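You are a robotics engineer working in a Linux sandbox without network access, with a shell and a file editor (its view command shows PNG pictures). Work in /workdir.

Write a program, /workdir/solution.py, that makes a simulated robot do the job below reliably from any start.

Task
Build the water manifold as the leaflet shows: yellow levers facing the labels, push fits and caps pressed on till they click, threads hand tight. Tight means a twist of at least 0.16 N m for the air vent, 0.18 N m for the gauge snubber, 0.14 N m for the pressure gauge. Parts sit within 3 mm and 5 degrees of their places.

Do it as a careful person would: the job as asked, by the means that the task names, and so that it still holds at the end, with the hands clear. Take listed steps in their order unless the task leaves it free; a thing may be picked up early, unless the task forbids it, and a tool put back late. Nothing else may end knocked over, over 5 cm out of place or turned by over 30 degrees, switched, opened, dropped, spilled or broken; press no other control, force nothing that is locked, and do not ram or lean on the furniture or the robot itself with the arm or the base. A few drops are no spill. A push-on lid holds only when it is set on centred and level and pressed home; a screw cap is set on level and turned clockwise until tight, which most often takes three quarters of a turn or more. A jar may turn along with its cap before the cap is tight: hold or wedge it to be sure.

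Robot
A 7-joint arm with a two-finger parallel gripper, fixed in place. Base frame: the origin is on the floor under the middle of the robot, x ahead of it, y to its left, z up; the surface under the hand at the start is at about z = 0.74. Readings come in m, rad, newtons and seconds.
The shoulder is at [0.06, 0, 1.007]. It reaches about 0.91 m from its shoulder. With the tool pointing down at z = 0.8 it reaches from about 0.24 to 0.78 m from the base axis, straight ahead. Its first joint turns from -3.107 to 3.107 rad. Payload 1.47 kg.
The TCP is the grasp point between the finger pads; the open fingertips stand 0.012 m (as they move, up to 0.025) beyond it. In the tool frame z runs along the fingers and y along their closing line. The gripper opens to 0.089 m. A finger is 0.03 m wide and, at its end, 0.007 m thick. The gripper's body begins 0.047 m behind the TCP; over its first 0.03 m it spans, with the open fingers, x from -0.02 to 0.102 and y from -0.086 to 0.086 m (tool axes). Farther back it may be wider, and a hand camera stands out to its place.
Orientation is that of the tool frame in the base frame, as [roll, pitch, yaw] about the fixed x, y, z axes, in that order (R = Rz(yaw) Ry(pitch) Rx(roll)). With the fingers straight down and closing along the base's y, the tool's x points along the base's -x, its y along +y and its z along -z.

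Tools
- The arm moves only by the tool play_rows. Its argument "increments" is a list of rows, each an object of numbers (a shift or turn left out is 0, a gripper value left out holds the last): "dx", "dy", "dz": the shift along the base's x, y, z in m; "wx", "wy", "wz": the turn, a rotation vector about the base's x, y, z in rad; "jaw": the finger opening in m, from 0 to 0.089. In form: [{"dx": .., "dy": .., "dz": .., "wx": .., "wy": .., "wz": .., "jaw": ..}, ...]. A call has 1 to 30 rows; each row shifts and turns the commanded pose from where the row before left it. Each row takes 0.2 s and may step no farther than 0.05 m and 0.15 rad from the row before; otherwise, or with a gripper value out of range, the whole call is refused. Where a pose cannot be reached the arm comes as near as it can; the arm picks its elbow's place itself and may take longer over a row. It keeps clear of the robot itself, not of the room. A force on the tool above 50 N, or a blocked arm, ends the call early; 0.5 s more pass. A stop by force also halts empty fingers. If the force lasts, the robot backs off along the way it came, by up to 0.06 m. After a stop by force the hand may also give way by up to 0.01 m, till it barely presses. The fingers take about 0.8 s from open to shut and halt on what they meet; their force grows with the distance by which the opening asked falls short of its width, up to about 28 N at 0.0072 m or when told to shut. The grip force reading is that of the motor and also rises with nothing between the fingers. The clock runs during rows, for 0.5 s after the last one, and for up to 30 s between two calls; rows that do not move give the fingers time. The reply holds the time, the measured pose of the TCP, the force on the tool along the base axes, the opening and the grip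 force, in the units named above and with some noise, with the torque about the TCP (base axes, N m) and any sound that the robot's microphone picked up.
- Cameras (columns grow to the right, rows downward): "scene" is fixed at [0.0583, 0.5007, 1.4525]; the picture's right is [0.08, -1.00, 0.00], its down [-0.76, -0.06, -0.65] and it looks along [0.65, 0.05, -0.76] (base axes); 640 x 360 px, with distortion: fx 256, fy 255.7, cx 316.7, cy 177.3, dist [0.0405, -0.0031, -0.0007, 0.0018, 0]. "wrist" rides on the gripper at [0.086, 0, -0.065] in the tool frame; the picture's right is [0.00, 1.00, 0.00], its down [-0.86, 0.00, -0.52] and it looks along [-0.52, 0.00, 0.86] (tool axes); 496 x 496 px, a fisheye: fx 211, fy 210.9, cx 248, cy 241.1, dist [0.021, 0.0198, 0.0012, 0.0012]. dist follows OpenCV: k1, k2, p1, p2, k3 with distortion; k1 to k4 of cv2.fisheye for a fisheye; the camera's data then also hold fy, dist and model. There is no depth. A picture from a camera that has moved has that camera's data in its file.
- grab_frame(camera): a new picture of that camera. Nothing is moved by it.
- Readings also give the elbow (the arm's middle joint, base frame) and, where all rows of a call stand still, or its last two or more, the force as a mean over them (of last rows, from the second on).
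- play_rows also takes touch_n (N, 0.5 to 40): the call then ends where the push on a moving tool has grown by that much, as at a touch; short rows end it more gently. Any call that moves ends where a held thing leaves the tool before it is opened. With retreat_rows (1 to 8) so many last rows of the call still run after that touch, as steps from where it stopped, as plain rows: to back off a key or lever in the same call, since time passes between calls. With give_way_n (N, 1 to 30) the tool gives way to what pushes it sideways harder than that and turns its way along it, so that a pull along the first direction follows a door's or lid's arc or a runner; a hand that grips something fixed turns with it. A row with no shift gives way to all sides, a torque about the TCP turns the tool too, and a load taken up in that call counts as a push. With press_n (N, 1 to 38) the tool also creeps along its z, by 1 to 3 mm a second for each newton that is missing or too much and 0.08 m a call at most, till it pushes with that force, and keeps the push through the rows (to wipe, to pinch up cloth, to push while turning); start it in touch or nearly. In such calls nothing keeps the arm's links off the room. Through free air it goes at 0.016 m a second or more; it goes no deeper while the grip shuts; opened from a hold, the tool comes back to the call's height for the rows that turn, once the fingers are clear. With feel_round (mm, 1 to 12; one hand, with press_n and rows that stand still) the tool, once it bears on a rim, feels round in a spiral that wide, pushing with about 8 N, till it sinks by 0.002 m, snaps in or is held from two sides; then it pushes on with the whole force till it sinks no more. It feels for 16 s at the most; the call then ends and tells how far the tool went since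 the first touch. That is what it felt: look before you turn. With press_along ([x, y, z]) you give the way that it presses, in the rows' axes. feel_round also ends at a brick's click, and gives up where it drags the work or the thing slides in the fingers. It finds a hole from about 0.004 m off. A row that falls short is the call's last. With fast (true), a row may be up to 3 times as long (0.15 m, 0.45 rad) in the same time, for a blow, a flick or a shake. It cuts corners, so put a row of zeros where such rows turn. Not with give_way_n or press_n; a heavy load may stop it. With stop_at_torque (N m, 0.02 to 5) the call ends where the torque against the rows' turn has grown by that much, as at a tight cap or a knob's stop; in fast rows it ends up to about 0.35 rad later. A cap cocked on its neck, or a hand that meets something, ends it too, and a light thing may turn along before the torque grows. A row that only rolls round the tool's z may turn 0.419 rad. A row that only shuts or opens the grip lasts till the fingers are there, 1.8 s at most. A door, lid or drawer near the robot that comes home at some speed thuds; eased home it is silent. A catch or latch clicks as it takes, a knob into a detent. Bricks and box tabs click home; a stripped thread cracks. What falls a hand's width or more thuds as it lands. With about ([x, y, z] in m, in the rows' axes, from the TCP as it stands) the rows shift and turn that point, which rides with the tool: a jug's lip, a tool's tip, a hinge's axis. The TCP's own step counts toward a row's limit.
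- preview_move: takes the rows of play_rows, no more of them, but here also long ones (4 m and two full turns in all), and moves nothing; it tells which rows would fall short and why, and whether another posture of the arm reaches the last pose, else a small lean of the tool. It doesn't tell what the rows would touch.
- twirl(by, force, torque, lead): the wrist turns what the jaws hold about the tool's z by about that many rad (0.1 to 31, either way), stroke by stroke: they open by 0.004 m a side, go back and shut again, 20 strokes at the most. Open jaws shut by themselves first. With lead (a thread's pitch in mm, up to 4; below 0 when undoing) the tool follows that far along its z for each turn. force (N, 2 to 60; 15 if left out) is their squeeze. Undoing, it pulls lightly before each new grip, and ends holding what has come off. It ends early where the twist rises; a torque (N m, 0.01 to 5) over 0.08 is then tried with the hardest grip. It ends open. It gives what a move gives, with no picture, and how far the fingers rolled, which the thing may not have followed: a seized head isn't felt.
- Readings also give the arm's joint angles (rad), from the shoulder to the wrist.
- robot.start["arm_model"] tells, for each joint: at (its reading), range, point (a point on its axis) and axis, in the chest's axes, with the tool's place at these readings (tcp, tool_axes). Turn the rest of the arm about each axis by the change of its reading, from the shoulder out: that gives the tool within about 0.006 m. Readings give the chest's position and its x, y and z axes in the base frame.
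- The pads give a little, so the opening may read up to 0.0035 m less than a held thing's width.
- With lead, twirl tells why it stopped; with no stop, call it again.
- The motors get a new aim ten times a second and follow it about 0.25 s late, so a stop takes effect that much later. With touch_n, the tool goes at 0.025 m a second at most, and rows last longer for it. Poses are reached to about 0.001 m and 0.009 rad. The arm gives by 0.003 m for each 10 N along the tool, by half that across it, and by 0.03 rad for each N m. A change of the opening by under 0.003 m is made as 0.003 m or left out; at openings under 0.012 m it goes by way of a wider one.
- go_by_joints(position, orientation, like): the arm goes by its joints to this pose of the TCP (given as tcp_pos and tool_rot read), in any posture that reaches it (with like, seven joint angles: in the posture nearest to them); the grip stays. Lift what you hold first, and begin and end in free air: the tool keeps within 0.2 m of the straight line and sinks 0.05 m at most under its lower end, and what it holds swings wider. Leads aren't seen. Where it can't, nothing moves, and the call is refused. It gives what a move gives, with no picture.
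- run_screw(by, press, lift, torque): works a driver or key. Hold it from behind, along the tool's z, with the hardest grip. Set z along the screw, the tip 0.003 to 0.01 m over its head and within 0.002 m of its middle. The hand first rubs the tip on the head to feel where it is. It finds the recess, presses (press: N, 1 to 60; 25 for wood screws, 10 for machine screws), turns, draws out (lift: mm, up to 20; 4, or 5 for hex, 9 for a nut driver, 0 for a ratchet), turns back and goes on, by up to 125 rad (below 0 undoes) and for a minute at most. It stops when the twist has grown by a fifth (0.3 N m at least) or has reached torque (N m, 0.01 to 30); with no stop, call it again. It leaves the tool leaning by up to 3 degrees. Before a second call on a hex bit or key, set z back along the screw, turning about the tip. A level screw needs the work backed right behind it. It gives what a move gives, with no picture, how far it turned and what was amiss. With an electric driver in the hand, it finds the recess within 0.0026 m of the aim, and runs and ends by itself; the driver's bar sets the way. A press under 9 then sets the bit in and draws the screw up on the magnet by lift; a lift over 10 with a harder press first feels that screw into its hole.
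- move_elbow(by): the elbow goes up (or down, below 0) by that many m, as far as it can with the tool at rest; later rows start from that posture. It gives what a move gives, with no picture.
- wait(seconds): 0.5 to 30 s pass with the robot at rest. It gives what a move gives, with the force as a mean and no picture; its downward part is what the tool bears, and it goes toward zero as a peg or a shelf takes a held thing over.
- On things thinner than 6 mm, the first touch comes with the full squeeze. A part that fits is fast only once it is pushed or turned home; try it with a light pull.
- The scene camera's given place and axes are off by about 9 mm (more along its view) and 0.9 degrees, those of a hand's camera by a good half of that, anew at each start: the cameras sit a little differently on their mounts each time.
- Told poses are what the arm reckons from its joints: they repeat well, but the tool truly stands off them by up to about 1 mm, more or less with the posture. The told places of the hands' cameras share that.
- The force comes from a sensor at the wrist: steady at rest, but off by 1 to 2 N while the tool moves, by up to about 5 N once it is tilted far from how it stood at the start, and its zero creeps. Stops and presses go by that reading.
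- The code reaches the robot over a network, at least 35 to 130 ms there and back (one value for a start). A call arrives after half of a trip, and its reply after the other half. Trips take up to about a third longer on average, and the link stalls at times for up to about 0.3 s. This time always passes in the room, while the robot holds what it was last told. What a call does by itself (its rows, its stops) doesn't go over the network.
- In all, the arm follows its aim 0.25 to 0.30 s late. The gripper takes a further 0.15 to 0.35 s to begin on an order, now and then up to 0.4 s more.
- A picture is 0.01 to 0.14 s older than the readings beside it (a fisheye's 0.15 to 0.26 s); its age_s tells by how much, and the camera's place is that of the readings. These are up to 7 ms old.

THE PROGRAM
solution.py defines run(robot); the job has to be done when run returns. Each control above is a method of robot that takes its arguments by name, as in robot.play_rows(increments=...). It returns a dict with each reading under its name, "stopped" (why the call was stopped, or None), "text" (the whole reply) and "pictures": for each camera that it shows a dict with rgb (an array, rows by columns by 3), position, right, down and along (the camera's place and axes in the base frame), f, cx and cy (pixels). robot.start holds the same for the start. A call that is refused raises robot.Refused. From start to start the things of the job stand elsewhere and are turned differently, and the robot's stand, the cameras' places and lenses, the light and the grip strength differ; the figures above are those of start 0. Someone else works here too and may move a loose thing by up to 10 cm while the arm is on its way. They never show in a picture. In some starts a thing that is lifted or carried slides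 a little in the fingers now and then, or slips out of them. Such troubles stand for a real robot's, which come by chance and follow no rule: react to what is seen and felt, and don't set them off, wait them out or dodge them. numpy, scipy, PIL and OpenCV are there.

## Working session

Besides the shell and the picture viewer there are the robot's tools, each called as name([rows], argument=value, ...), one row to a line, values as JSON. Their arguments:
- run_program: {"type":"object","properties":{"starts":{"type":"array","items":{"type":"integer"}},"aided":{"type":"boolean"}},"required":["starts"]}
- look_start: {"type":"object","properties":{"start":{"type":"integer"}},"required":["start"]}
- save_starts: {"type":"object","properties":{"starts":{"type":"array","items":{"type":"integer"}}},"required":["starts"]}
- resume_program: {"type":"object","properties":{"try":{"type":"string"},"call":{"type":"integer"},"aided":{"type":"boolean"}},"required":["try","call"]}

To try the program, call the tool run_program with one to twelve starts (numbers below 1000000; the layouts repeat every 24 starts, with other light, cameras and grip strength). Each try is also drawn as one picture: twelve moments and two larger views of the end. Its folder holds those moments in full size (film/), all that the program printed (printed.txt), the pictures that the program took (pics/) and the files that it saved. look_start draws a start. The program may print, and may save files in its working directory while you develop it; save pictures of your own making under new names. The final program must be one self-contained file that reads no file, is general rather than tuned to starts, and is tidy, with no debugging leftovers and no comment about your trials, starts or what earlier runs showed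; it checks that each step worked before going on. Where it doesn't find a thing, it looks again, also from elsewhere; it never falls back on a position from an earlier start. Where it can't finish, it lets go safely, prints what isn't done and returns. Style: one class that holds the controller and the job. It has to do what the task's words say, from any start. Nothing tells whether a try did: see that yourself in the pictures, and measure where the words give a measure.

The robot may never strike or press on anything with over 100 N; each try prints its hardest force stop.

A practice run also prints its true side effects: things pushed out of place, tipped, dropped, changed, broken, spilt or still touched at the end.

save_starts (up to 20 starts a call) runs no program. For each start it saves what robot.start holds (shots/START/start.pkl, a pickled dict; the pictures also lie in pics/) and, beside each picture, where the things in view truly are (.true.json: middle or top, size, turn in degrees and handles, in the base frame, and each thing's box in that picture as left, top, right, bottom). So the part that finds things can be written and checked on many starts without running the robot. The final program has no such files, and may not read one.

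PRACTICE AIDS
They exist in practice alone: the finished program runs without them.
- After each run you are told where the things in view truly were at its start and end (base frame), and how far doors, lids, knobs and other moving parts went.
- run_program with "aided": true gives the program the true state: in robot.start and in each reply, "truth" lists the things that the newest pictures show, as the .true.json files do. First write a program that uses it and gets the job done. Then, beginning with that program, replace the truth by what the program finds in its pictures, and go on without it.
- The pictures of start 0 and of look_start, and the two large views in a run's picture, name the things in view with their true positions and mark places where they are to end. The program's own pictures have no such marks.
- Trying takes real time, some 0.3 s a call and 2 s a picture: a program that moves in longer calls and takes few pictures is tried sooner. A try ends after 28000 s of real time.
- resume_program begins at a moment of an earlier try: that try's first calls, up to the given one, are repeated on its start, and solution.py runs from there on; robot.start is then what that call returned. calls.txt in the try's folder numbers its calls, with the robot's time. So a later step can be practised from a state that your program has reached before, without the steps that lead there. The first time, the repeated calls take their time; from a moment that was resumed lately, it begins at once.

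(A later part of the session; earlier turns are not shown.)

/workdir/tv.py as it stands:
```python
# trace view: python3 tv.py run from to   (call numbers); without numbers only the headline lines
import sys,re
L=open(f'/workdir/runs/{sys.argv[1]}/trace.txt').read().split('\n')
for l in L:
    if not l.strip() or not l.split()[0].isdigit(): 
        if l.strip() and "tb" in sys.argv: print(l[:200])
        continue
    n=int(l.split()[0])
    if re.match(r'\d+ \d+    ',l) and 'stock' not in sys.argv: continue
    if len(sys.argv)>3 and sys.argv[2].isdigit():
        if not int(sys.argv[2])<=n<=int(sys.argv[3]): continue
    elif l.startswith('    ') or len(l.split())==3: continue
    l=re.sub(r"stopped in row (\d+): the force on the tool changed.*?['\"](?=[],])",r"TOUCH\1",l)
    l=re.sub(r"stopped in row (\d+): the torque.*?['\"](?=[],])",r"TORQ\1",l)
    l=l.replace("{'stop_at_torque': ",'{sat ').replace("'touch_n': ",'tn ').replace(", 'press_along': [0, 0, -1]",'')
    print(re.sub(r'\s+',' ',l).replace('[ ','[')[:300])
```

View /workdir/v/a.png

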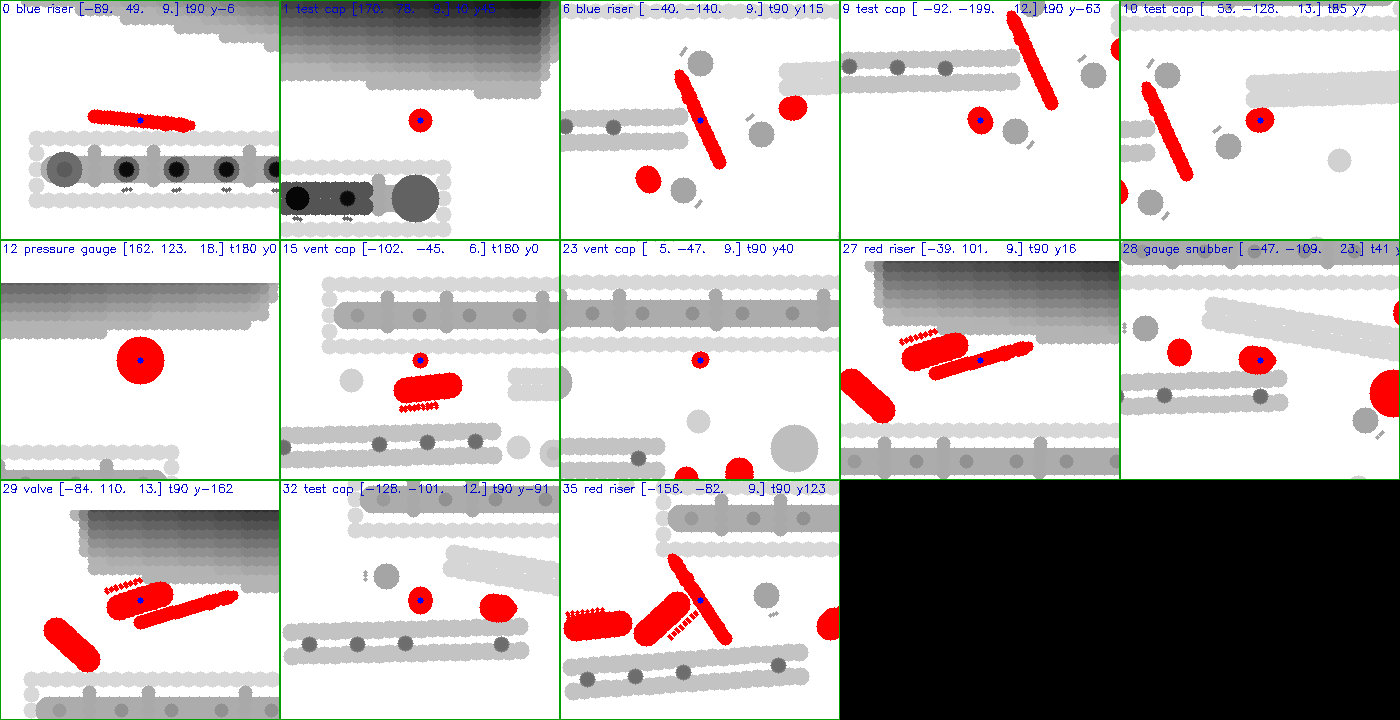

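run_program(starts=[144,145,146,147,148,149,150,151,152,153,154,155], aided=true)

```text
start 144: the program ran to its end; ended at 1336 s after 786 calls; force stops 0; side effects: none; picture: runs/027_start144/film.png
truly, at the start (base frame, m): label bar middle [0.657, 0.283, 0.747], turned -45.0 degrees; push-fit valve middle [0.297, 0.456, 0.77], turned -46.0 degrees; red riser middle [0.374, 0.474, 0.799], turned -42.0 degrees; test cap middle [0.459, 0.269, 0.75], turned 43.0 degrees; push-fit valve middle [0.327, 0.422, 0.77], turned -53.0 degrees; red riser middle [0.445, 0.41, 0.799], turned -42.0 degrees; test cap middle [0.488, 0.21, 0.75], turned 125.0 degrees; push-fit valve middle [0.377, 0.354, 0.77], turned 97.0 degrees; blue riser middle [0.338, 0.507, 0.799], turned -42.0 degrees; test cap middle [0.545, 0.122, 0.75], turned -48.0 degrees; push-fit valve middle [0.254, 0.413, 0.77], turned 166.0 degrees; blue riser middle [0.48, 0.378, 0.799], turned -42.0 degrees; test cap middle [0.518, 0.256, 0.75], turned 143.0 degrees; push-fit valve middle [0.379, 0.569, 0.77], turned -97.0 degrees; blue riser middle [0.409, 0.442, 0.799], turned -42.0 degrees; test cap middle [0.598, 0.249, 0.75], turned -119.0 degrees
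truly, at the end (base frame, m): label bar middle [0.623, 0.447, 0.865], turned -45.0 degrees; push-fit valve middle [0.619, 0.442, 0.828], turned -45.0 degrees; red riser middle [0.551, 0.516, 0.889], turned -117.0 degrees; test cap middle [0.658, 0.41, 0.935], turned 66.0 degrees; push-fit valve middle [0.583, 0.478, 0.828], turned -45.0 degrees; red riser middle [0.587, 0.481, 0.889], turned 41.0 degrees; test cap middle [0.622, 0.445, 0.935], turned 163.0 degrees; push-fit valve middle [0.548, 0.513, 0.828], turned -46.0 degrees; blue riser middle [0.658, 0.41, 0.889], turned -42.0 degrees; test cap middle [0.551, 0.516, 0.935], turned -19.0 degrees; push-fit valve middle [0.69, 0.372, 0.828], turned -45.0 degrees; blue riser middle [0.693, 0.375, 0.889], turned -27.0 degrees; test cap middle [0.693, 0.375, 0.935], turned -180.0 degrees; push-fit valve middle [0.654, 0.407, 0.828], turned -45.0 degrees; blue riser middle [0.622, 0.446, 0.889], turned -35.0 degrees; test cap middle [0.587, 0.481, 0.935], turned -81.0 degrees
The manifold is built.
real 1883 s

start 145: the program ran to its end; ended at 1343 s after 765 calls; force stops 0; side effects: none; picture: runs/027_start145/film.png
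truly, at the start (base frame, m): label bar middle [0.535, 0.194, 0.747], turned -45.0 degrees; push-fit valve middle [0.13, 0.375, 0.77], turned -73.0 degrees; red riser middle [0.218, 0.423, 0.799], turned -44.0 degrees; test cap middle [0.458, 0.161, 0.75], turned 89.0 degrees; push-fit valve middle [0.395, 0.347, 0.77], turned -168.0 degrees; red riser middle [0.287, 0.357, 0.799], turned -44.0 degrees; test cap middle [0.379, 0.115, 0.75], turned -103.0 degrees; push-fit valve middle [0.39, 0.254, 0.77], turned 171.0 degrees; blue riser middle [0.183, 0.457, 0.799], turned -44.0 degrees; test cap middle [0.694, 0.244, 0.75], turned -175.0 degrees; push-fit valve middle [0.294, 0.26, 0.77], turned 3.0 degrees; blue riser middle [0.322, 0.323, 0.799], turned -44.0 degrees; test cap middle [0.357, 0.169, 0.75], turned -135.0 degrees; push-fit valve middle [0.291, 0.536, 0.77], turned 53.0 degrees; blue riser middle [0.252, 0.39, 0.799], turned -44.0 degrees; test cap middle [0.498, 0.126, 0.75], turned 84.0 degrees
truly, at the end (base frame, m): label bar middle [0.479, 0.375, 0.865], turned -45.0 degrees; push-fit valve middle [0.442, 0.407, 0.828], turned -46.0 degrees; red riser middle [0.41, 0.446, 0.889], turned -112.0 degrees; test cap middle [0.409, 0.447, 0.935], turned 119.0 degrees; push-fit valve middle [0.548, 0.301, 0.828], turned -45.0 degrees; red riser middle [0.445, 0.411, 0.889], turned -104.0 degrees; test cap middle [0.516, 0.34, 0.935], turned -80.0 degrees; push-fit valve middle [0.477, 0.372, 0.828], turned -46.0 degrees; blue riser middle [0.481, 0.376, 0.889], turned -59.0 degrees; test cap middle [0.551, 0.305, 0.935], turned 163.0 degrees; push-fit valve middle [0.406, 0.442, 0.828], turned -45.0 degrees; blue riser middle [0.516, 0.34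, 0.889], turned -36.0 degrees; test cap middle [0.481, 0.376, 0.935], turned -90.0 degrees; push-fit valve middle [0.513, 0.336, 0.828], turned -44.0 degrees; blue riser middle [0.551, 0.304, 0.889], turned -51.0 degrees; test cap middle [0.445, 0.411, 0.935], turned 129.0 degrees
The manifold is built.
real 1893 s

start 146: the program ran to its end; ended at 1822 s after 982 calls; force stops 0; side effects: none; picture: runs/027_start146/film.png
truly, at the start (base frame, m): label bar middle [0.515, 0.515, 0.747], turned 0.0 degrees; push-fit valve middle [0.348, 0.389, 0.77], turned -171.0 degrees; red riser middle [0.186, 0.474, 0.799], turned 1.0 degrees; test cap middle [0.432, 0.332, 0.75], turned 180.0 degrees; push-fit valve middle [0.181, 0.763, 0.77], turned -122.0 degrees; red riser middle [0.282, 0.476, 0.799], turned 1.0 degrees; test cap middle [0.207, 0.541, 0.75], turned 101.0 degrees; push-fit valve middle [0.262, 0.385, 0.77], turned -166.0 degrees; blue riser middle [0.138, 0.472, 0.799], turned 1.0 degrees; test cap middle [0.468, 0.398, 0.75], turned 98.0 degrees; push-fit valve middle [0.079, 0.4, 0.77], turned -49.0 degrees; blue riser middle [0.33, 0.477, 0.799], turned 1.0 degrees; test cap middle [0.646, 0.378, 0.75], turned -42.0 degrees; push-fit valve middle [0.34, 0.54, 0.77], turned 39.0 degrees; blue riser middle [0.234, 0.475, 0.799], turned 1.0 degrees; test cap middle [0.512, 0.337, 0.75], turned 65.0 degrees
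truly, at the end (base frame, m): label bar middle [0.376, 0.605, 0.865], turned 0.0 degrees; push-fit valve middle [0.325, 0.6, 0.828], turned 1.0 degrees; red riser middle [0.325, 0.605, 0.889], turned 92.0 degrees; test cap middle [0.375, 0.605, 0.935], turned 158.0 degrees; push-fit valve middle [0.475, 0.6, 0.828], turned -1.0 degrees; red riser middle [0.275, 0.605, 0.889], turned 46.0 degrees; test cap middle [0.476, 0.606, 0.935], turned 18.0 degrees; push-fit valve middle [0.375, 0.6, 0.828], turned 0.0 degrees; blue riser middle [0.425, 0.605, 0.889], turned -59.0 degrees; test cap middle [0.275, 0.606, 0.935], turned 120.0 degrees; push-fit valve middle [0.275, 0.6, 0.828], turned 1.0 degrees; blue riser middle [0.375, 0.605, 0.889], turned -36.0 degrees; test cap middle [0.425, 0.605, 0.935], turned -21.0 degrees; push-fit valve middle [0.425, 0.6, 0.828], turned -1.0 degrees; blue riser middle [0.475, 0.605, 0.889], turned -43.0 degrees; test cap middle [0.324, 0.605, 0.935], turned -175.0 degrees
Trouble with the test cap: the test cap isn't between the fingers.
Trouble with the test cap: the test cap isn't where it was.
The manifold is built.
real 2461 s

start 147: the program ran to its end; ended at 1396 s after 810 calls; force stops 0; side effects: none; picture: runs/027_start147/film.png
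truly, at the start (base frame, m): label bar middle [0.524, 0.229, 0.747], turned -41.0 degrees; push-fit valve middle [0.371, 0.401, 0.77], turned -6.0 degrees; red riser middle [0.249, 0.403, 0.799], turned -42.0 degrees; test cap middle [0.197, 0.369, 0.75], turned 133.0 degrees; push-fit valve middle [0.295, 0.543, 0.77], turned -146.0 degrees; red riser middle [0.32, 0.339, 0.799], turned -42.0 degrees; test cap middle [0.196, 0.297, 0.75], turned -22.0 degrees; push-fit valve middle [0.325, 0.205, 0.77], turned 11.0 degrees; blue riser middle [0.213, 0.435, 0.799], turned -42.0 degrees; test cap middle [0.363, 0.089, 0.75], turned -71.0 degrees; push-fit valve middle [0.367, 0.153, 0.77], turned 54.0 degrees; blue riser middle [0.356, 0.307, 0.799], turned -42.0 degrees; test cap middle [0.41, 0.059, 0.75], turned 131.0 degrees; push-fit valve middle [0.383, 0.234, 0.77], turned -17.0 degrees; blue riser middle [0.284, 0.371, 0.799], turned -42.0 degrees; test cap middle [0.498, 0.142, 0.75], turned 62.0 degrees
truly, at the end (base frame, m): label bar middle [0.482, 0.373, 0.865], turned -45.0 degrees; push-fit valve middle [0.548, 0.301, 0.828], turned -46.0 degrees; red riser middle [0.41, 0.446, 0.889], turned -117.0 degrees; test cap middle [0.446, 0.41, 0.935], turned 126.0 degrees; push-fit valve middle [0.513, 0.336, 0.828], turned -44.0 degrees; red riser middle [0.446, 0.41, 0.889], turned -105.0 degrees; test cap middle [0.516, 0.34, 0.935], turned -51.0 degrees; push-fit valve middle [0.442, 0.407, 0.828], turned -45.0 degrees; blue riser middle [0.552, 0.304, 0.889], turned -40.0 degrees; test cap middle [0.552, 0.304, 0.935], turned -63.0 degrees; push-fit valve middle [0.477, 0.372, 0.828], turned -45.0 degrees; blue riser middle [0.481, 0.375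, 0.889], turned -27.0 degrees; test cap middle [0.41, 0.446, 0.935], turned 176.0 degrees; push-fit valve middle [0.407, 0.442, 0.828], turned -45.0 degrees; blue riser middle [0.516, 0.34, 0.889], turned -42.0 degrees; test cap middle [0.481, 0.375, 0.935], turned 107.0 degrees
The manifold is built.
real 1952 s

start 148: the program ran to its end; ended at 1434 s after 844 calls; force stops 0; side effects: none; picture: runs/027_start148/film.png
truly, at the start (base frame, m): label bar middle [0.554, 0.369, 0.747], turned 131.0 degrees; push-fit valve middle [0.205, 0.546, 0.77], turned 165.0 degrees; red riser middle [0.273, 0.589, 0.799], turned -45.0 degrees; test cap middle [0.337, 0.396, 0.75], turned 67.0 degrees; push-fit valve middle [0.454, 0.719, 0.77], turned -151.0 degrees; red riser middle [0.341, 0.521, 0.799], turned -45.0 degrees; test cap middle [0.449, 0.479, 0.75], turned -47.0 degrees; push-fit valve middle [0.176, 0.493, 0.77], turned 38.0 degrees; blue riser middle [0.239, 0.623, 0.799], turned -45.0 degrees; test cap middle [0.409, 0.541, 0.75], turned 121.0 degrees; push-fit valve middle [0.287, 0.448, 0.77], turned 58.0 degrees; blue riser middle [0.375, 0.487, 0.799], turned -45.0 degrees; test cap middle [0.495, 0.347, 0.75], turned -27.0 degrees; push-fit valve middle [0.32, 0.686, 0.77], turned -65.0 degrees; blue riser middle [0.307, 0.555, 0.799], turned -45.0 degrees; test cap middle [0.494, 0.28, 0.75], turned -40.0 degrees
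truly, at the end (base frame, m): label bar middle [0.517, 0.551, 0.865], turned -44.0 degrees; push-fit valve middle [0.583, 0.478, 0.828], turned -46.0 degrees; red riser middle [0.445, 0.623, 0.889], turned -105.0 degrees; test cap middle [0.481, 0.587, 0.935], turned 74.0 degrees; push-fit valve middle [0.513, 0.548, 0.828], turned -45.0 degrees; red riser middle [0.481, 0.587, 0.889], turned -106.0 degrees; test cap middle [0.552, 0.517, 0.935], turned -62.0 degrees; push-fit valve middle [0.477, 0.584, 0.828], turned -45.0 degrees; blue riser middle [0.516, 0.552, 0.889], turned -60.0 degrees; test cap middle [0.587, 0.482, 0.935], turned 62.0 degrees; push-fit valve middle [0.548, 0.513, 0.828], turned -45.0 degrees; blue riser middle [0.587, 0.481, 0.889], turned -45.0 degrees; test cap middle [0.445, 0.623, 0.935], turned -5.0 degrees; push-fit valve middle [0.442, 0.619, 0.828], turned -45.0 degrees; blue riser middle [0.552, 0.517, 0.889], turned -52.0 degrees; test cap middle [0.516, 0.552, 0.935], turned -17.0 degrees
The manifold is built.
real 2047 s

start 149: the program ran to its end; ended at 1424 s after 842 calls; force stops 0; side effects: none; picture: runs/027_start149/film.png
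truly, at the start (base frame, m): label bar middle [0.546, 0.276, 0.747], turned -43.0 degrees; push-fit valve middle [0.407, 0.278, 0.77], turned -5.0 degrees; red riser middle [0.247, 0.477, 0.799], turned -44.0 degrees; test cap middle [0.341, 0.466, 0.75], turned -40.0 degrees; push-fit valve middle [0.31, 0.507, 0.77], turned -140.0 degrees; red riser middle [0.316, 0.411, 0.799], turned -44.0 degrees; test cap middle [0.23, 0.333, 0.75], turned -139.0 degrees; push-fit valve middle [0.436, 0.656, 0.77], turned -172.0 degrees; blue riser middle [0.212, 0.51, 0.799], turned -44.0 degrees; test cap middle [0.4, 0.144, 0.75], turned 164.0 degrees; push-fit valve middle [0.197, 0.374, 0.77], turned 20.0 degrees; blue riser middle [0.351, 0.378, 0.799], turned -44.0 degrees; test cap middle [0.352, 0.24, 0.75], turned 162.0 degrees; push-fit valve middle [0.436, 0.572, 0.77], turned -47.0 degrees; blue riser middle [0.282, 0.444, 0.799], turned -44.0 degrees; test cap middle [0.561, 0.147, 0.75], turned 165.0 degrees
truly, at the end (base frame, m): label bar middle [0.483, 0.446, 0.865], turned -45.0 degrees; push-fit valve middle [0.442, 0.478, 0.828], turned -45.0 degrees; red riser middle [0.41, 0.517, 0.889], turned -112.0 degrees; test cap middle [0.552, 0.375, 0.935], turned -55.0 degrees; push-fit valve middle [0.513, 0.407, 0.828], turned -45.0 degrees; red riser middle [0.446, 0.481, 0.889], turned -104.0 degrees; test cap middle [0.481, 0.447, 0.935], turned -138.0 degrees; push-fit valve middle [0.548, 0.372, 0.828], turned -45.0 degrees; blue riser middle [0.517, 0.411, 0.889], turned -59.0 degrees; test cap middle [0.411, 0.517, 0.935], turned -166.0 degrees; push-fit valve middle [0.407, 0.513, 0.828], turned -47.0 degrees; blue riser middle [0.481, 0.446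, 0.889], turned -37.0 degrees; test cap middle [0.446, 0.482, 0.935], turned -175.0 degrees; push-fit valve middle [0.477, 0.443, 0.828], turned -46.0 degrees; blue riser middle [0.552, 0.375, 0.889], turned -44.0 degrees; test cap middle [0.517, 0.411, 0.935], turned -158.0 degrees
The manifold is built.
real 2007 s

start 150: the program ran to its end; ended at 1552 s after 863 calls; force stops 0; side effects: none; picture: runs/027_start150/film.png
truly, at the start (base frame, m): label bar middle [0.632, -0.233, 0.747], turned -82.0 degrees; push-fit valve middle [0.45, -0.136, 0.77], turned 63.0 degrees; red riser middle [0.549, 0.14, 0.799], turned -86.0 degrees; test cap middle [0.476, 0.153, 0.75], turned -63.0 degrees; push-fit valve middle [0.617, 0.146, 0.77], turned -160.0 degrees; red riser middle [0.555, 0.044, 0.799], turned -86.0 degrees; test cap middle [0.546, -0.101, 0.75], turned 65.0 degrees; push-fit valve middle [0.676, 0.208, 0.77], turned 95.0 degrees; blue riser middle [0.546, 0.188, 0.799], turned -86.0 degrees; test cap middle [0.489, -0.188, 0.75], turned -111.0 degrees; push-fit valve middle [0.423, 0.126, 0.77], turned -23.0 degrees; blue riser middle [0.558, -0.004, 0.799], turned -86.0 degrees; test cap middle [0.469, -0.351, 0.75], turned -161.0 degrees; push-fit valve middle [0.624, 0.011, 0.77], turned -69.0 degrees; blue riser middle [0.552, 0.092, 0.799], turned -86.0 degrees; test cap middle [0.553, -0.197, 0.75], turned -175.0 degrees
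truly, at the end (base frame, m): label bar middle [0.705, -0.075, 0.865], turned -90.0 degrees; push-fit valve middle [0.7, -0.175, 0.828], turned -90.0 degrees; red riser middle [0.706, 0.025, 0.889], turned -162.0 degrees; test cap middle [0.705, -0.025, 0.935], turned -70.0 degrees; push-fit valve middle [0.7, -0.125, 0.828], turned -90.0 degrees; red riser middle [0.705, -0.025, 0.889], turned -147.0 degrees; test cap middle [0.705, -0.125, 0.935], turned 102.0 degrees; push-fit valve middle [0.7, -0.075, 0.828], turned -90.0 degrees; blue riser middle [0.705, -0.125, 0.889], turned -93.0 degrees; test cap middle [0.706, 0.025, 0.935], turned -89.0 degrees; push-fit valve middle [0.7, 0.025, 0.828], turned -90.0 degrees; blue riser middle [0.705, -0.075, 0.889], turned -71.0 degrees; test cap middle [0.705, -0.175, 0.935], turned -102.0 degrees; push-fit valve middle [0.7, -0.025, 0.828], turned -90.0 degrees; blue riser middle [0.705, -0.175, 0.889], turned -79.0 degrees; test cap middle [0.705, -0.075, 0.935], turned -146.0 degrees
Trouble with the pressure gauge: the pressure gauge isn't between the fingers.
The manifold is built.
real 2165 s

start 151: the program ran to its end; ended at 1590 s after 863 calls; force stops 0; side effects: none; picture: runs/027_start151/film.png
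truly, at the start (base frame, m): label bar middle [0.571, 0.179, 0.747], turned -39.0 degrees; push-fit valve middle [0.313, 0.136, 0.77], turned -124.0 degrees; red riser middle [0.286, 0.367, 0.799], turned -46.0 degrees; test cap middle [0.344, 0.186, 0.75], turned 32.0 degrees; push-fit valve middle [0.446, 0.305, 0.77], turned 111.0 degrees; red riser middle [0.353, 0.299, 0.799], turned -46.0 degrees; test cap middle [0.375, 0.113, 0.75], turned -16.0 degrees; push-fit valve middle [0.477, 0.518, 0.77], turned 41.0 degrees; blue riser middle [0.252, 0.402, 0.799], turned -46.0 degrees; test cap middle [0.42, 0.362, 0.75], turned -178.0 degrees; push-fit valve middle [0.265, 0.304, 0.77], turned -118.0 degrees; blue riser middle [0.386, 0.265, 0.799], turned -46.0 degrees; test cap middle [0.447, 0.108, 0.75], turned -126.0 degrees; push-fit valve middle [0.459, 0.016, 0.77], turned 78.0 degrees; blue riser middle [0.319, 0.333, 0.799], turned -46.0 degrees; test cap middle [0.438, 0.164, 0.75], turned 155.0 degrees
truly, at the end (base frame, m): label bar middle [0.515, 0.339, 0.865], turned -45.0 degrees; push-fit valve middle [0.442, 0.407, 0.828], turned -46.0 degrees; red riser middle [0.446, 0.411, 0.889], turned -113.0 degrees; test cap middle [0.552, 0.305, 0.935], turned 77.0 degrees; push-fit valve middle [0.477, 0.372, 0.828], turned -44.0 degrees; red riser middle [0.481, 0.375, 0.889], turned -98.0 degrees; test cap middle [0.587, 0.269, 0.935], turned 45.0 degrees; push-fit valve middle [0.548, 0.301, 0.828], turned -45.0 degrees; blue riser middle [0.587, 0.269, 0.889], turned -53.0 degrees; test cap middle [0.481, 0.375, 0.935], turned -163.0 degrees; push-fit valve middle [0.513, 0.336, 0.828], turned -45.0 degrees; blue riser middle [0.552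, 0.305, 0.889], turned -23.0 degrees; test cap middle [0.446, 0.411, 0.935], turned -96.0 degrees; push-fit valve middle [0.584, 0.266, 0.828], turned -43.0 degrees; blue riser middle [0.517, 0.34, 0.889], turned -39.0 degrees; test cap middle [0.517, 0.34, 0.935], turned -168.0 degrees
Trouble with the gauge snubber: the gauge snubber isn't where it was.
The manifold is built.
real 2216 s

start 152: the program ran to its end; ended at 2622 s after 1380 calls; force stops 0; side effects: none; picture: runs/027_start152/film.png
truly, at the start (base frame, m): label bar middle [0.596, 0.204, 0.747], turned -37.0 degrees; push-fit valve middle [0.272, 0.25, 0.77], turned -134.0 degrees; red riser middle [0.309, 0.412, 0.799], turned -45.0 degrees; test cap middle [0.45, 0.179, 0.75], turned 72.0 degrees; push-fit valve middle [0.354, 0.565, 0.77], turned -17.0 degrees; red riser middle [0.377, 0.345, 0.799], turned -45.0 degrees; test cap middle [0.408, 0.225, 0.75], turned 0.0 degrees; push-fit valve middle [0.28, 0.333, 0.77], turned -4.0 degrees; blue riser middle [0.275, 0.446, 0.799], turned -45.0 degrees; test cap middle [0.465, 0.119, 0.75], turned 45.0 degrees; push-fit valve middle [0.337, 0.296, 0.77], turned 124.0 degrees; blue riser middle [0.411, 0.311, 0.799], turned -45.0 degrees; test cap middle [0.5, 0.055, 0.75], turned 42.0 degrees; push-fit valve middle [0.441, 0.551, 0.77], turned -90.0 degrees; blue riser middle [0.343, 0.378, 0.799], turned -45.0 degrees; test cap middle [0.548, 0.023, 0.75], turned 61.0 degrees
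truly, at the end (base frame, m): label bar middle [0.551, 0.375, 0.865], turned -45.0 degrees; push-fit valve middle [0.548, 0.372, 0.828], turned -45.0 degrees; red riser middle [0.481, 0.446, 0.889], turned -120.0 degrees; test cap middle [0.552, 0.375, 0.935], turned 110.0 degrees; push-fit valve middle [0.477, 0.442, 0.828], turned -46.0 degrees; red riser middle [0.516, 0.41, 0.889], turned -105.0 degrees; test cap middle [0.623, 0.304, 0.935], turned 30.0 degrees; push-fit valve middle [0.513, 0.407, 0.828], turned -46.0 degrees; blue riser middle [0.587, 0.34, 0.889], turned -53.0 degrees; test cap middle [0.516, 0.41, 0.935], turned 92.0 degrees; push-fit valve middle [0.584, 0.336, 0.828], turned -44.0 degrees; blue riser middle [0.623, 0.304, 0.889], turned -30.0 degrees; test cap middle [0.481, 0.446, 0.935], turned -149.0 degrees; push-fit valve middle [0.619, 0.301, 0.828], turned -45.0 degrees; blue riser middle [0.552, 0.375, 0.889], turned -38.0 degrees; test cap middle [0.587, 0.34, 0.935], turned 121.0 degrees
Trouble with the valve: the valve isn't between the fingers.
Trouble with the valve: the valve isn't between the fingers.
Trouble with the test cap: the test cap isn't between the fingers.
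The manifold is built.
real 3533 s

start 153: the program ran to its end; ended at 1286 s after 699 calls; force stops 0; side effects: none; picture: runs/027_start153/film.png
truly, at the start (base frame, m): label bar middle [0.569, 0.149, 0.747], turned -43.0 degrees; push-fit valve middle [0.146, 0.344, 0.77], turned 18.0 degrees; red riser middle [0.294, 0.353, 0.799], turned -50.0 degrees; test cap middle [0.433, 0.112, 0.75], turned 47.0 degrees; push-fit valve middle [0.262, 0.258, 0.77], turned -42.0 degrees; red riser middle [0.356, 0.279, 0.799], turned -50.0 degrees; test cap middle [0.506, 0.136, 0.75], turned 138.0 degrees; push-fit valve middle [0.366, 0.379, 0.77], turned 111.0 degrees; blue riser middle [0.263, 0.39, 0.799], turned -50.0 degrees; test cap middle [0.193, 0.318, 0.75], turned 48.0 degrees; push-fit valve middle [0.432, 0.174, 0.77], turned 45.0 degrees; blue riser middle [0.387, 0.242, 0.799], turned -50.0 degrees; test cap middle [0.492, 0.087, 0.75], turned 161.0 degrees; push-fit valve middle [0.353, 0.163, 0.77], turned 23.0 degrees; blue riser middle [0.325, 0.316, 0.799], turned -50.0 degrees; test cap middle [0.392, 0.061, 0.75], turned -76.0 degrees
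truly, at the end (base frame, m): label bar middle [0.515, 0.339, 0.865], turned -45.0 degrees; push-fit valve middle [0.442, 0.407, 0.828], turned -44.0 degrees; red riser middle [0.445, 0.411, 0.889], turned -118.0 degrees; test cap middle [0.445, 0.411, 0.935], turned 77.0 degrees; push-fit valve middle [0.548, 0.301, 0.828], turned -46.0 degrees; red riser middle [0.481, 0.375, 0.889], turned -105.0 degrees; test cap middle [0.516, 0.339, 0.935], turned -176.0 degrees; push-fit valve middle [0.584, 0.266, 0.828], turned -47.0 degrees; blue riser middle [0.587, 0.269, 0.889], turned -50.0 degrees; test cap middle [0.553, 0.306, 0.935], turned 56.0 degrees; push-fit valve middle [0.513, 0.336, 0.828], turned -44.0 degrees; blue riser middle [0.516, 0.34, 0.889], turned -28.0 degrees; test cap middle [0.481, 0.375, 0.935], turned -146.0 degrees; push-fit valve middle [0.477, 0.372, 0.828], turned -44.0 degrees; blue riser middle [0.552, 0.305, 0.889], turned -43.0 degrees; test cap middle [0.588, 0.269, 0.935], turned -9.0 degrees
The manifold is built.
real 1775 s

start 154: the program ran to its end; ended at 1525 s after 880 calls; force stops 0; side effects: none; picture: runs/027_start154/film.png
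truly, at the start (base frame, m): label bar middle [0.617, 0.195, 0.747], turned -45.0 degrees; push-fit valve middle [0.209, 0.35, 0.77], turned 8.0 degrees; red riser middle [0.312, 0.404, 0.799], turned -51.0 degrees; test cap middle [0.54, 0.181, 0.75], turned -66.0 degrees; push-fit valve middle [0.49, 0.205, 0.77], turned -147.0 degrees; red riser middle [0.372, 0.33, 0.799], turned -51.0 degrees; test cap middle [0.493, 0.105, 0.75], turned -110.0 degrees; push-fit valve middle [0.409, 0.191, 0.77], turned -85.0 degrees; blue riser middle [0.281, 0.442, 0.799], turned -51.0 degrees; test cap middle [0.454, 0.357, 0.75], turned 36.0 degrees; push-fit valve middle [0.457, 0.258, 0.77], turned -69.0 degrees; blue riser middle [0.402, 0.293, 0.799], turned -51.0 degrees; test cap middle [0.556, 0.089, 0.75], turned 53.0 degrees; push-fit valve middle [0.365, 0.239, 0.77], turned 92.0 degrees; blue riser middle [0.342, 0.367, 0.799], turned -51.0 degrees; test cap middle [0.506, 0.047, 0.75], turned -36.0 degrees
truly, at the end (base frame, m): label bar middle [0.551, 0.375, 0.865], turned -45.0 degrees; push-fit valve middle [0.513, 0.407, 0.828], turned -46.0 degrees; red riser middle [0.481, 0.446, 0.889], turned -119.0 degrees; test cap middle [0.552, 0.375, 0.935], turned -20.0 degrees; push-fit valve middle [0.548, 0.372, 0.828], turned -44.0 degrees; red riser middle [0.517, 0.411, 0.889], turned -104.0 degrees; test cap middle [0.481, 0.446, 0.935], turned -80.0 degrees; push-fit valve middle [0.477, 0.442, 0.828], turned -45.0 degrees; blue riser middle [0.623, 0.305, 0.889], turned -53.0 degrees; test cap middle [0.624, 0.305, 0.935], turned 111.0 degrees; push-fit valve middle [0.583, 0.336, 0.828], turned -46.0 degrees; blue riser middle [0.587, 0.34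, 0.889], turned -28.0 degrees; test cap middle [0.587, 0.34, 0.935], turned 112.0 degrees; push-fit valve middle [0.619, 0.301, 0.828], turned -45.0 degrees; blue riser middle [0.552, 0.375, 0.889], turned -44.0 degrees; test cap middle [0.517, 0.411, 0.935], turned 17.0 degrees
Trouble with the pressure gauge: the pressure gauge isn't where it was.
The manifold is built.
real 2171 s

start 155: the program ran to its end; ended at 1529 s after 892 calls; force stops 0; side effects: none; picture: runs/027_start155/film.png
truly, at the start (base frame, m): label bar middle [0.551, 0.318, 0.747], turned -45.0 degrees; push-fit valve middle [0.406, 0.706, 0.77], turned -84.0 degrees; red riser middle [0.293, 0.519, 0.799], turned -51.0 degrees; test cap middle [0.386, 0.315, 0.75], turned 134.0 degrees; push-fit valve middle [0.347, 0.243, 0.77], turned 136.0 degrees; red riser middle [0.353, 0.445, 0.799], turned -51.0 degrees; test cap middle [0.511, 0.236, 0.75], turned 19.0 degrees; push-fit valve middle [0.322, 0.63, 0.77], turned 19.0 degrees; blue riser middle [0.263, 0.557, 0.799], turned -51.0 degrees; test cap middle [0.31, 0.28, 0.75], turned 8.0 degrees; push-fit valve middle [0.207, 0.465, 0.77], turned 53.0 degrees; blue riser middle [0.383, 0.407, 0.799], turned -51.0 degrees; test cap middle [0.468, 0.301, 0.75], turned 100.0 degrees; push-fit valve middle [0.26, 0.427, 0.77], turned -49.0 degrees; blue riser middle [0.323, 0.482, 0.799], turned -51.0 degrees; test cap middle [0.426, 0.202, 0.75], turned -42.0 degrees
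truly, at the end (base frame, m): label bar middle [0.515, 0.481, 0.865], turned -45.0 degrees; push-fit valve middle [0.548, 0.442, 0.828], turned -45.0 degrees; red riser middle [0.446, 0.552, 0.889], turned -112.0 degrees; test cap middle [0.446, 0.552, 0.935], turned 141.0 degrees; push-fit valve middle [0.583, 0.407, 0.828], turned -45.0 degrees; red riser middle [0.481, 0.516, 0.889], turned -105.0 degrees; test cap middle [0.551, 0.445, 0.935], turned 57.0 degrees; push-fit valve middle [0.513, 0.478, 0.828], turned -44.0 degrees; blue riser middle [0.587, 0.41, 0.889], turned -59.0 degrees; test cap middle [0.516, 0.481, 0.935], turned 22.0 degrees; push-fit valve middle [0.477, 0.513, 0.828], turned -46.0 degrees; blue riser middle [0.516, 0.481, 0.889], turned -41.0 degrees; test cap middle [0.587, 0.41, 0.935], turned 130.0 degrees; push-fit valve middle [0.442, 0.548, 0.828], turned -46.0 degrees; blue riser middle [0.551, 0.445, 0.889], turned -51.0 degrees; test cap middle [0.481, 0.516, 0.935], turned -12.0 degrees
Trouble with the pressure gauge: the pressure gauge isn't where it was.
The manifold is built.
real 2152 s
```

```bash
cd /workdir && cat tw.py | head -20; for k in 146 150 151 152 154 155; do echo == $k; python3 tw.py 027_start$k | cut -c1-260; done
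```

```text
# recovery headlines: python3 tw.py run [from to]
import sys,re,subprocess
out=subprocess.run(['python3','tv.py',sys.argv[1]],capture_output=True,text=True).stdout.split('\n')
on=False
for l in out:
    if not l: continue
    if len(sys.argv)>3 and not int(sys.argv[2])<=int(l.split()[0])<=int(sys.argv[3]): continue
    if 'DROP' in l or 'TROUBLE' in l: on=True
    if 'AGAIN' in l or 'DROP' in l or 'TROUBLE' in l or 'PINCH' in l or on and ('MOVE' in l or 'ENTERED' in l): print(re.sub(r'\.\d(?=[ \]])','',l).replace("missing {} ",'')[:230])
    if 'ENTERED' in l: on=False
== 146
665 1227 TROUBLE in enter the test cap isn't between the fingers
729 1360 AGAIN 178s ['test cap [-325 -77. 12] yaw -125 tilt 90 0.35']
729 1360 MOVE test cap [-325 -77. 12] yaw -125 tilt 90 > [-109 -207 6] tilt 30 lean 38 head -35 cost 3 PINCH end -22 w 24
803 1520 AGAIN 165s ['test cap [-107 -203 0. ] yaw 0 tilt 0 0.21']
803 1520 MOVE test cap [-107 -203 0. ] yaw 0 tilt 0 > [-53. 0. 184] tilt 0 lean 25 head -30 cost 0 h 4 ahead 0 flat 0
818 1547 ENTERED calls 7 [0 -0 -14]
845 1589 TROUBLE in pick the test cap isn't where it was
909 1708 AGAIN 130s ['test cap [309 -148 0. ] yaw 0 tilt 0 0.21']
909 1708 MOVE test cap [54 -272 0. ] yaw 0 tilt 0 > [-3. 0. 184] tilt 0 lean 25 head -37 cost 0 h 4 ahead 0 flat 0
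924 1734 ENTERED calls 8 [0 0 -14]
== 150
111 264 TROUBLE in enter the pressure gauge isn't between the fingers
177 403 AGAIN 215s ['pressure gauge [257 -151 0. ] yaw 90 tilt 0 0.24']
177 403 MOVE pressure gauge [257 -151 0. ] yaw 90 tilt 0 > [165. 0. 84.] tilt 0 lean 25 head -38 cost 0 h 12 ahead 0 flat 0
192 438 ENTERED calls 7 [-1 -0 -5]
== 151
87 181 TROUBLE in pick the gauge snubber isn't where it was
153 329 AGAIN 194s ['gauge snubber [268 -190 0. ] yaw 44 tilt 0 0.16']
153 329 MOVE gauge snubber [268 -190 0. ] yaw 44 tilt 0 > [165. 0. 58.] tilt 0 lean 25 head -135 cost 3 h 11 ahead 0 flat 0
169 369 ENTERED calls 9 [0 0. -5]
== 152
299 681 TROUBLE in enter the valve isn't between the fingers
365 818 AGAIN 193s ['valve [-36 -69 13] yaw 103 tilt 90 0.20']
365 818 MOVE valve [-36 -69 13] yaw 103 tilt 90 > [156 -171 14] tilt 90 lean 0 head -167 cost 4 PINCH end 0 w 59
442 995 AGAIN 200s ['valve [157 -171 13] yaw -105 tilt 90 0.24']
442 995 MOVE valve [157 -171 13] yaw -105 tilt 90 > [164. -188. 0.] tilt 0 lean -30 head 74 cost 8 PINCH end 60 w 36
516 1158 AGAIN 179s ['valve [165. -188 0. ] yaw 48 tilt 0 0.16']
516 1158 MOVE valve [165. -188 0. ] yaw 48 tilt 0 > [-3. -0. 58.] tilt 0 lean 25 head 48 cost 3 h 34 ahead 0 flat 0
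535 1193 ENTERED calls 12 [-0 0 -5]
570 1244 TROUBLE in enter the valve isn't between the fingers
636 1384 AGAIN 188s ['valve [-96 -211 13] yaw -90 tilt 90 0.21']
636 1384 MOVE valve [-96 -211 13] yaw -90 tilt 90 > [153 -190 15] tilt 90 lean -12 head 0 cost 6 PINCH end -12 w 59
712 1540 AGAIN 173s ['valve [154 -189 13] yaw -120 tilt 90 0.26']
712 1540 MOVE valve [154 -189 13] yaw -120 tilt 90 > [164. -176. 0.] tilt 0 lean -30 head 60 cost 7 PINCH end 60 w 36
788 1698 AGAIN 144s ['valve [165 -176 0. ] yaw 109 tilt 0 0.15']
788 1698 MOVE valve [165 -176 0. ] yaw 109 tilt 0 > [47. -0. 58.] tilt 0 lean 25 head 109 cost 4 h 34 ahead 0 flat 0
812 1735 ENTERED calls 13 [-0 1 -5]
1100 2143 TROUBLE in enter the test cap isn't between the fingers
1166 2271 AGAIN 124s ['test cap [270 -184 12] yaw -144 tilt 90 0.18']
1166 2271 MOVE test cap [270 -184 12] yaw -144 tilt 90 > [255 -166 6] tilt 30 lean 0 head 126 cost 5 PINCH end 60 w 24
1253 2446 AGAIN 144s ['test cap [251 -169 0. ] yaw -180 tilt 0 0.22']
1253 2446 MOVE test cap [251 -169 0. ] yaw -180 tilt 0 > [-103. 0. 184] tilt 0 lean 25 head -38 cost 0 h 4 ahead 0 flat 0
1268 2473 ENTERED calls 8 [0 0 -15]
== 154
111 270 TROUBLE in pick the pressure gauge isn't where it was
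177 413 AGAIN 230s ['pressure gauge [214 -132 0. ] yaw 0 tilt 0 0.25']
177 413 MOVE pressure gauge [214 -132 0. ] yaw 0 tilt 0 > [165. -0. 84.] tilt 0 lean 25 head -15 cost 0 h 12 ahead 0 flat 0
205 458 ENTERED calls 18 [1. 1 -6]
== 155
111 262 TROUBLE in pick the pressure gauge isn't where it was
175 392 AGAIN 217s ['pressure gauge [196 -251 0. ] yaw 0 tilt 0 0.22']
175 392 MOVE pressure gauge [196 -251 0. ] yaw 0 tilt 0 > [165. 0. 84.] tilt 0 lean 25 head -23 cost 0 h 12 ahead 0 flat 0
188 424 ENTERED calls 6 [1 0 -5]
```

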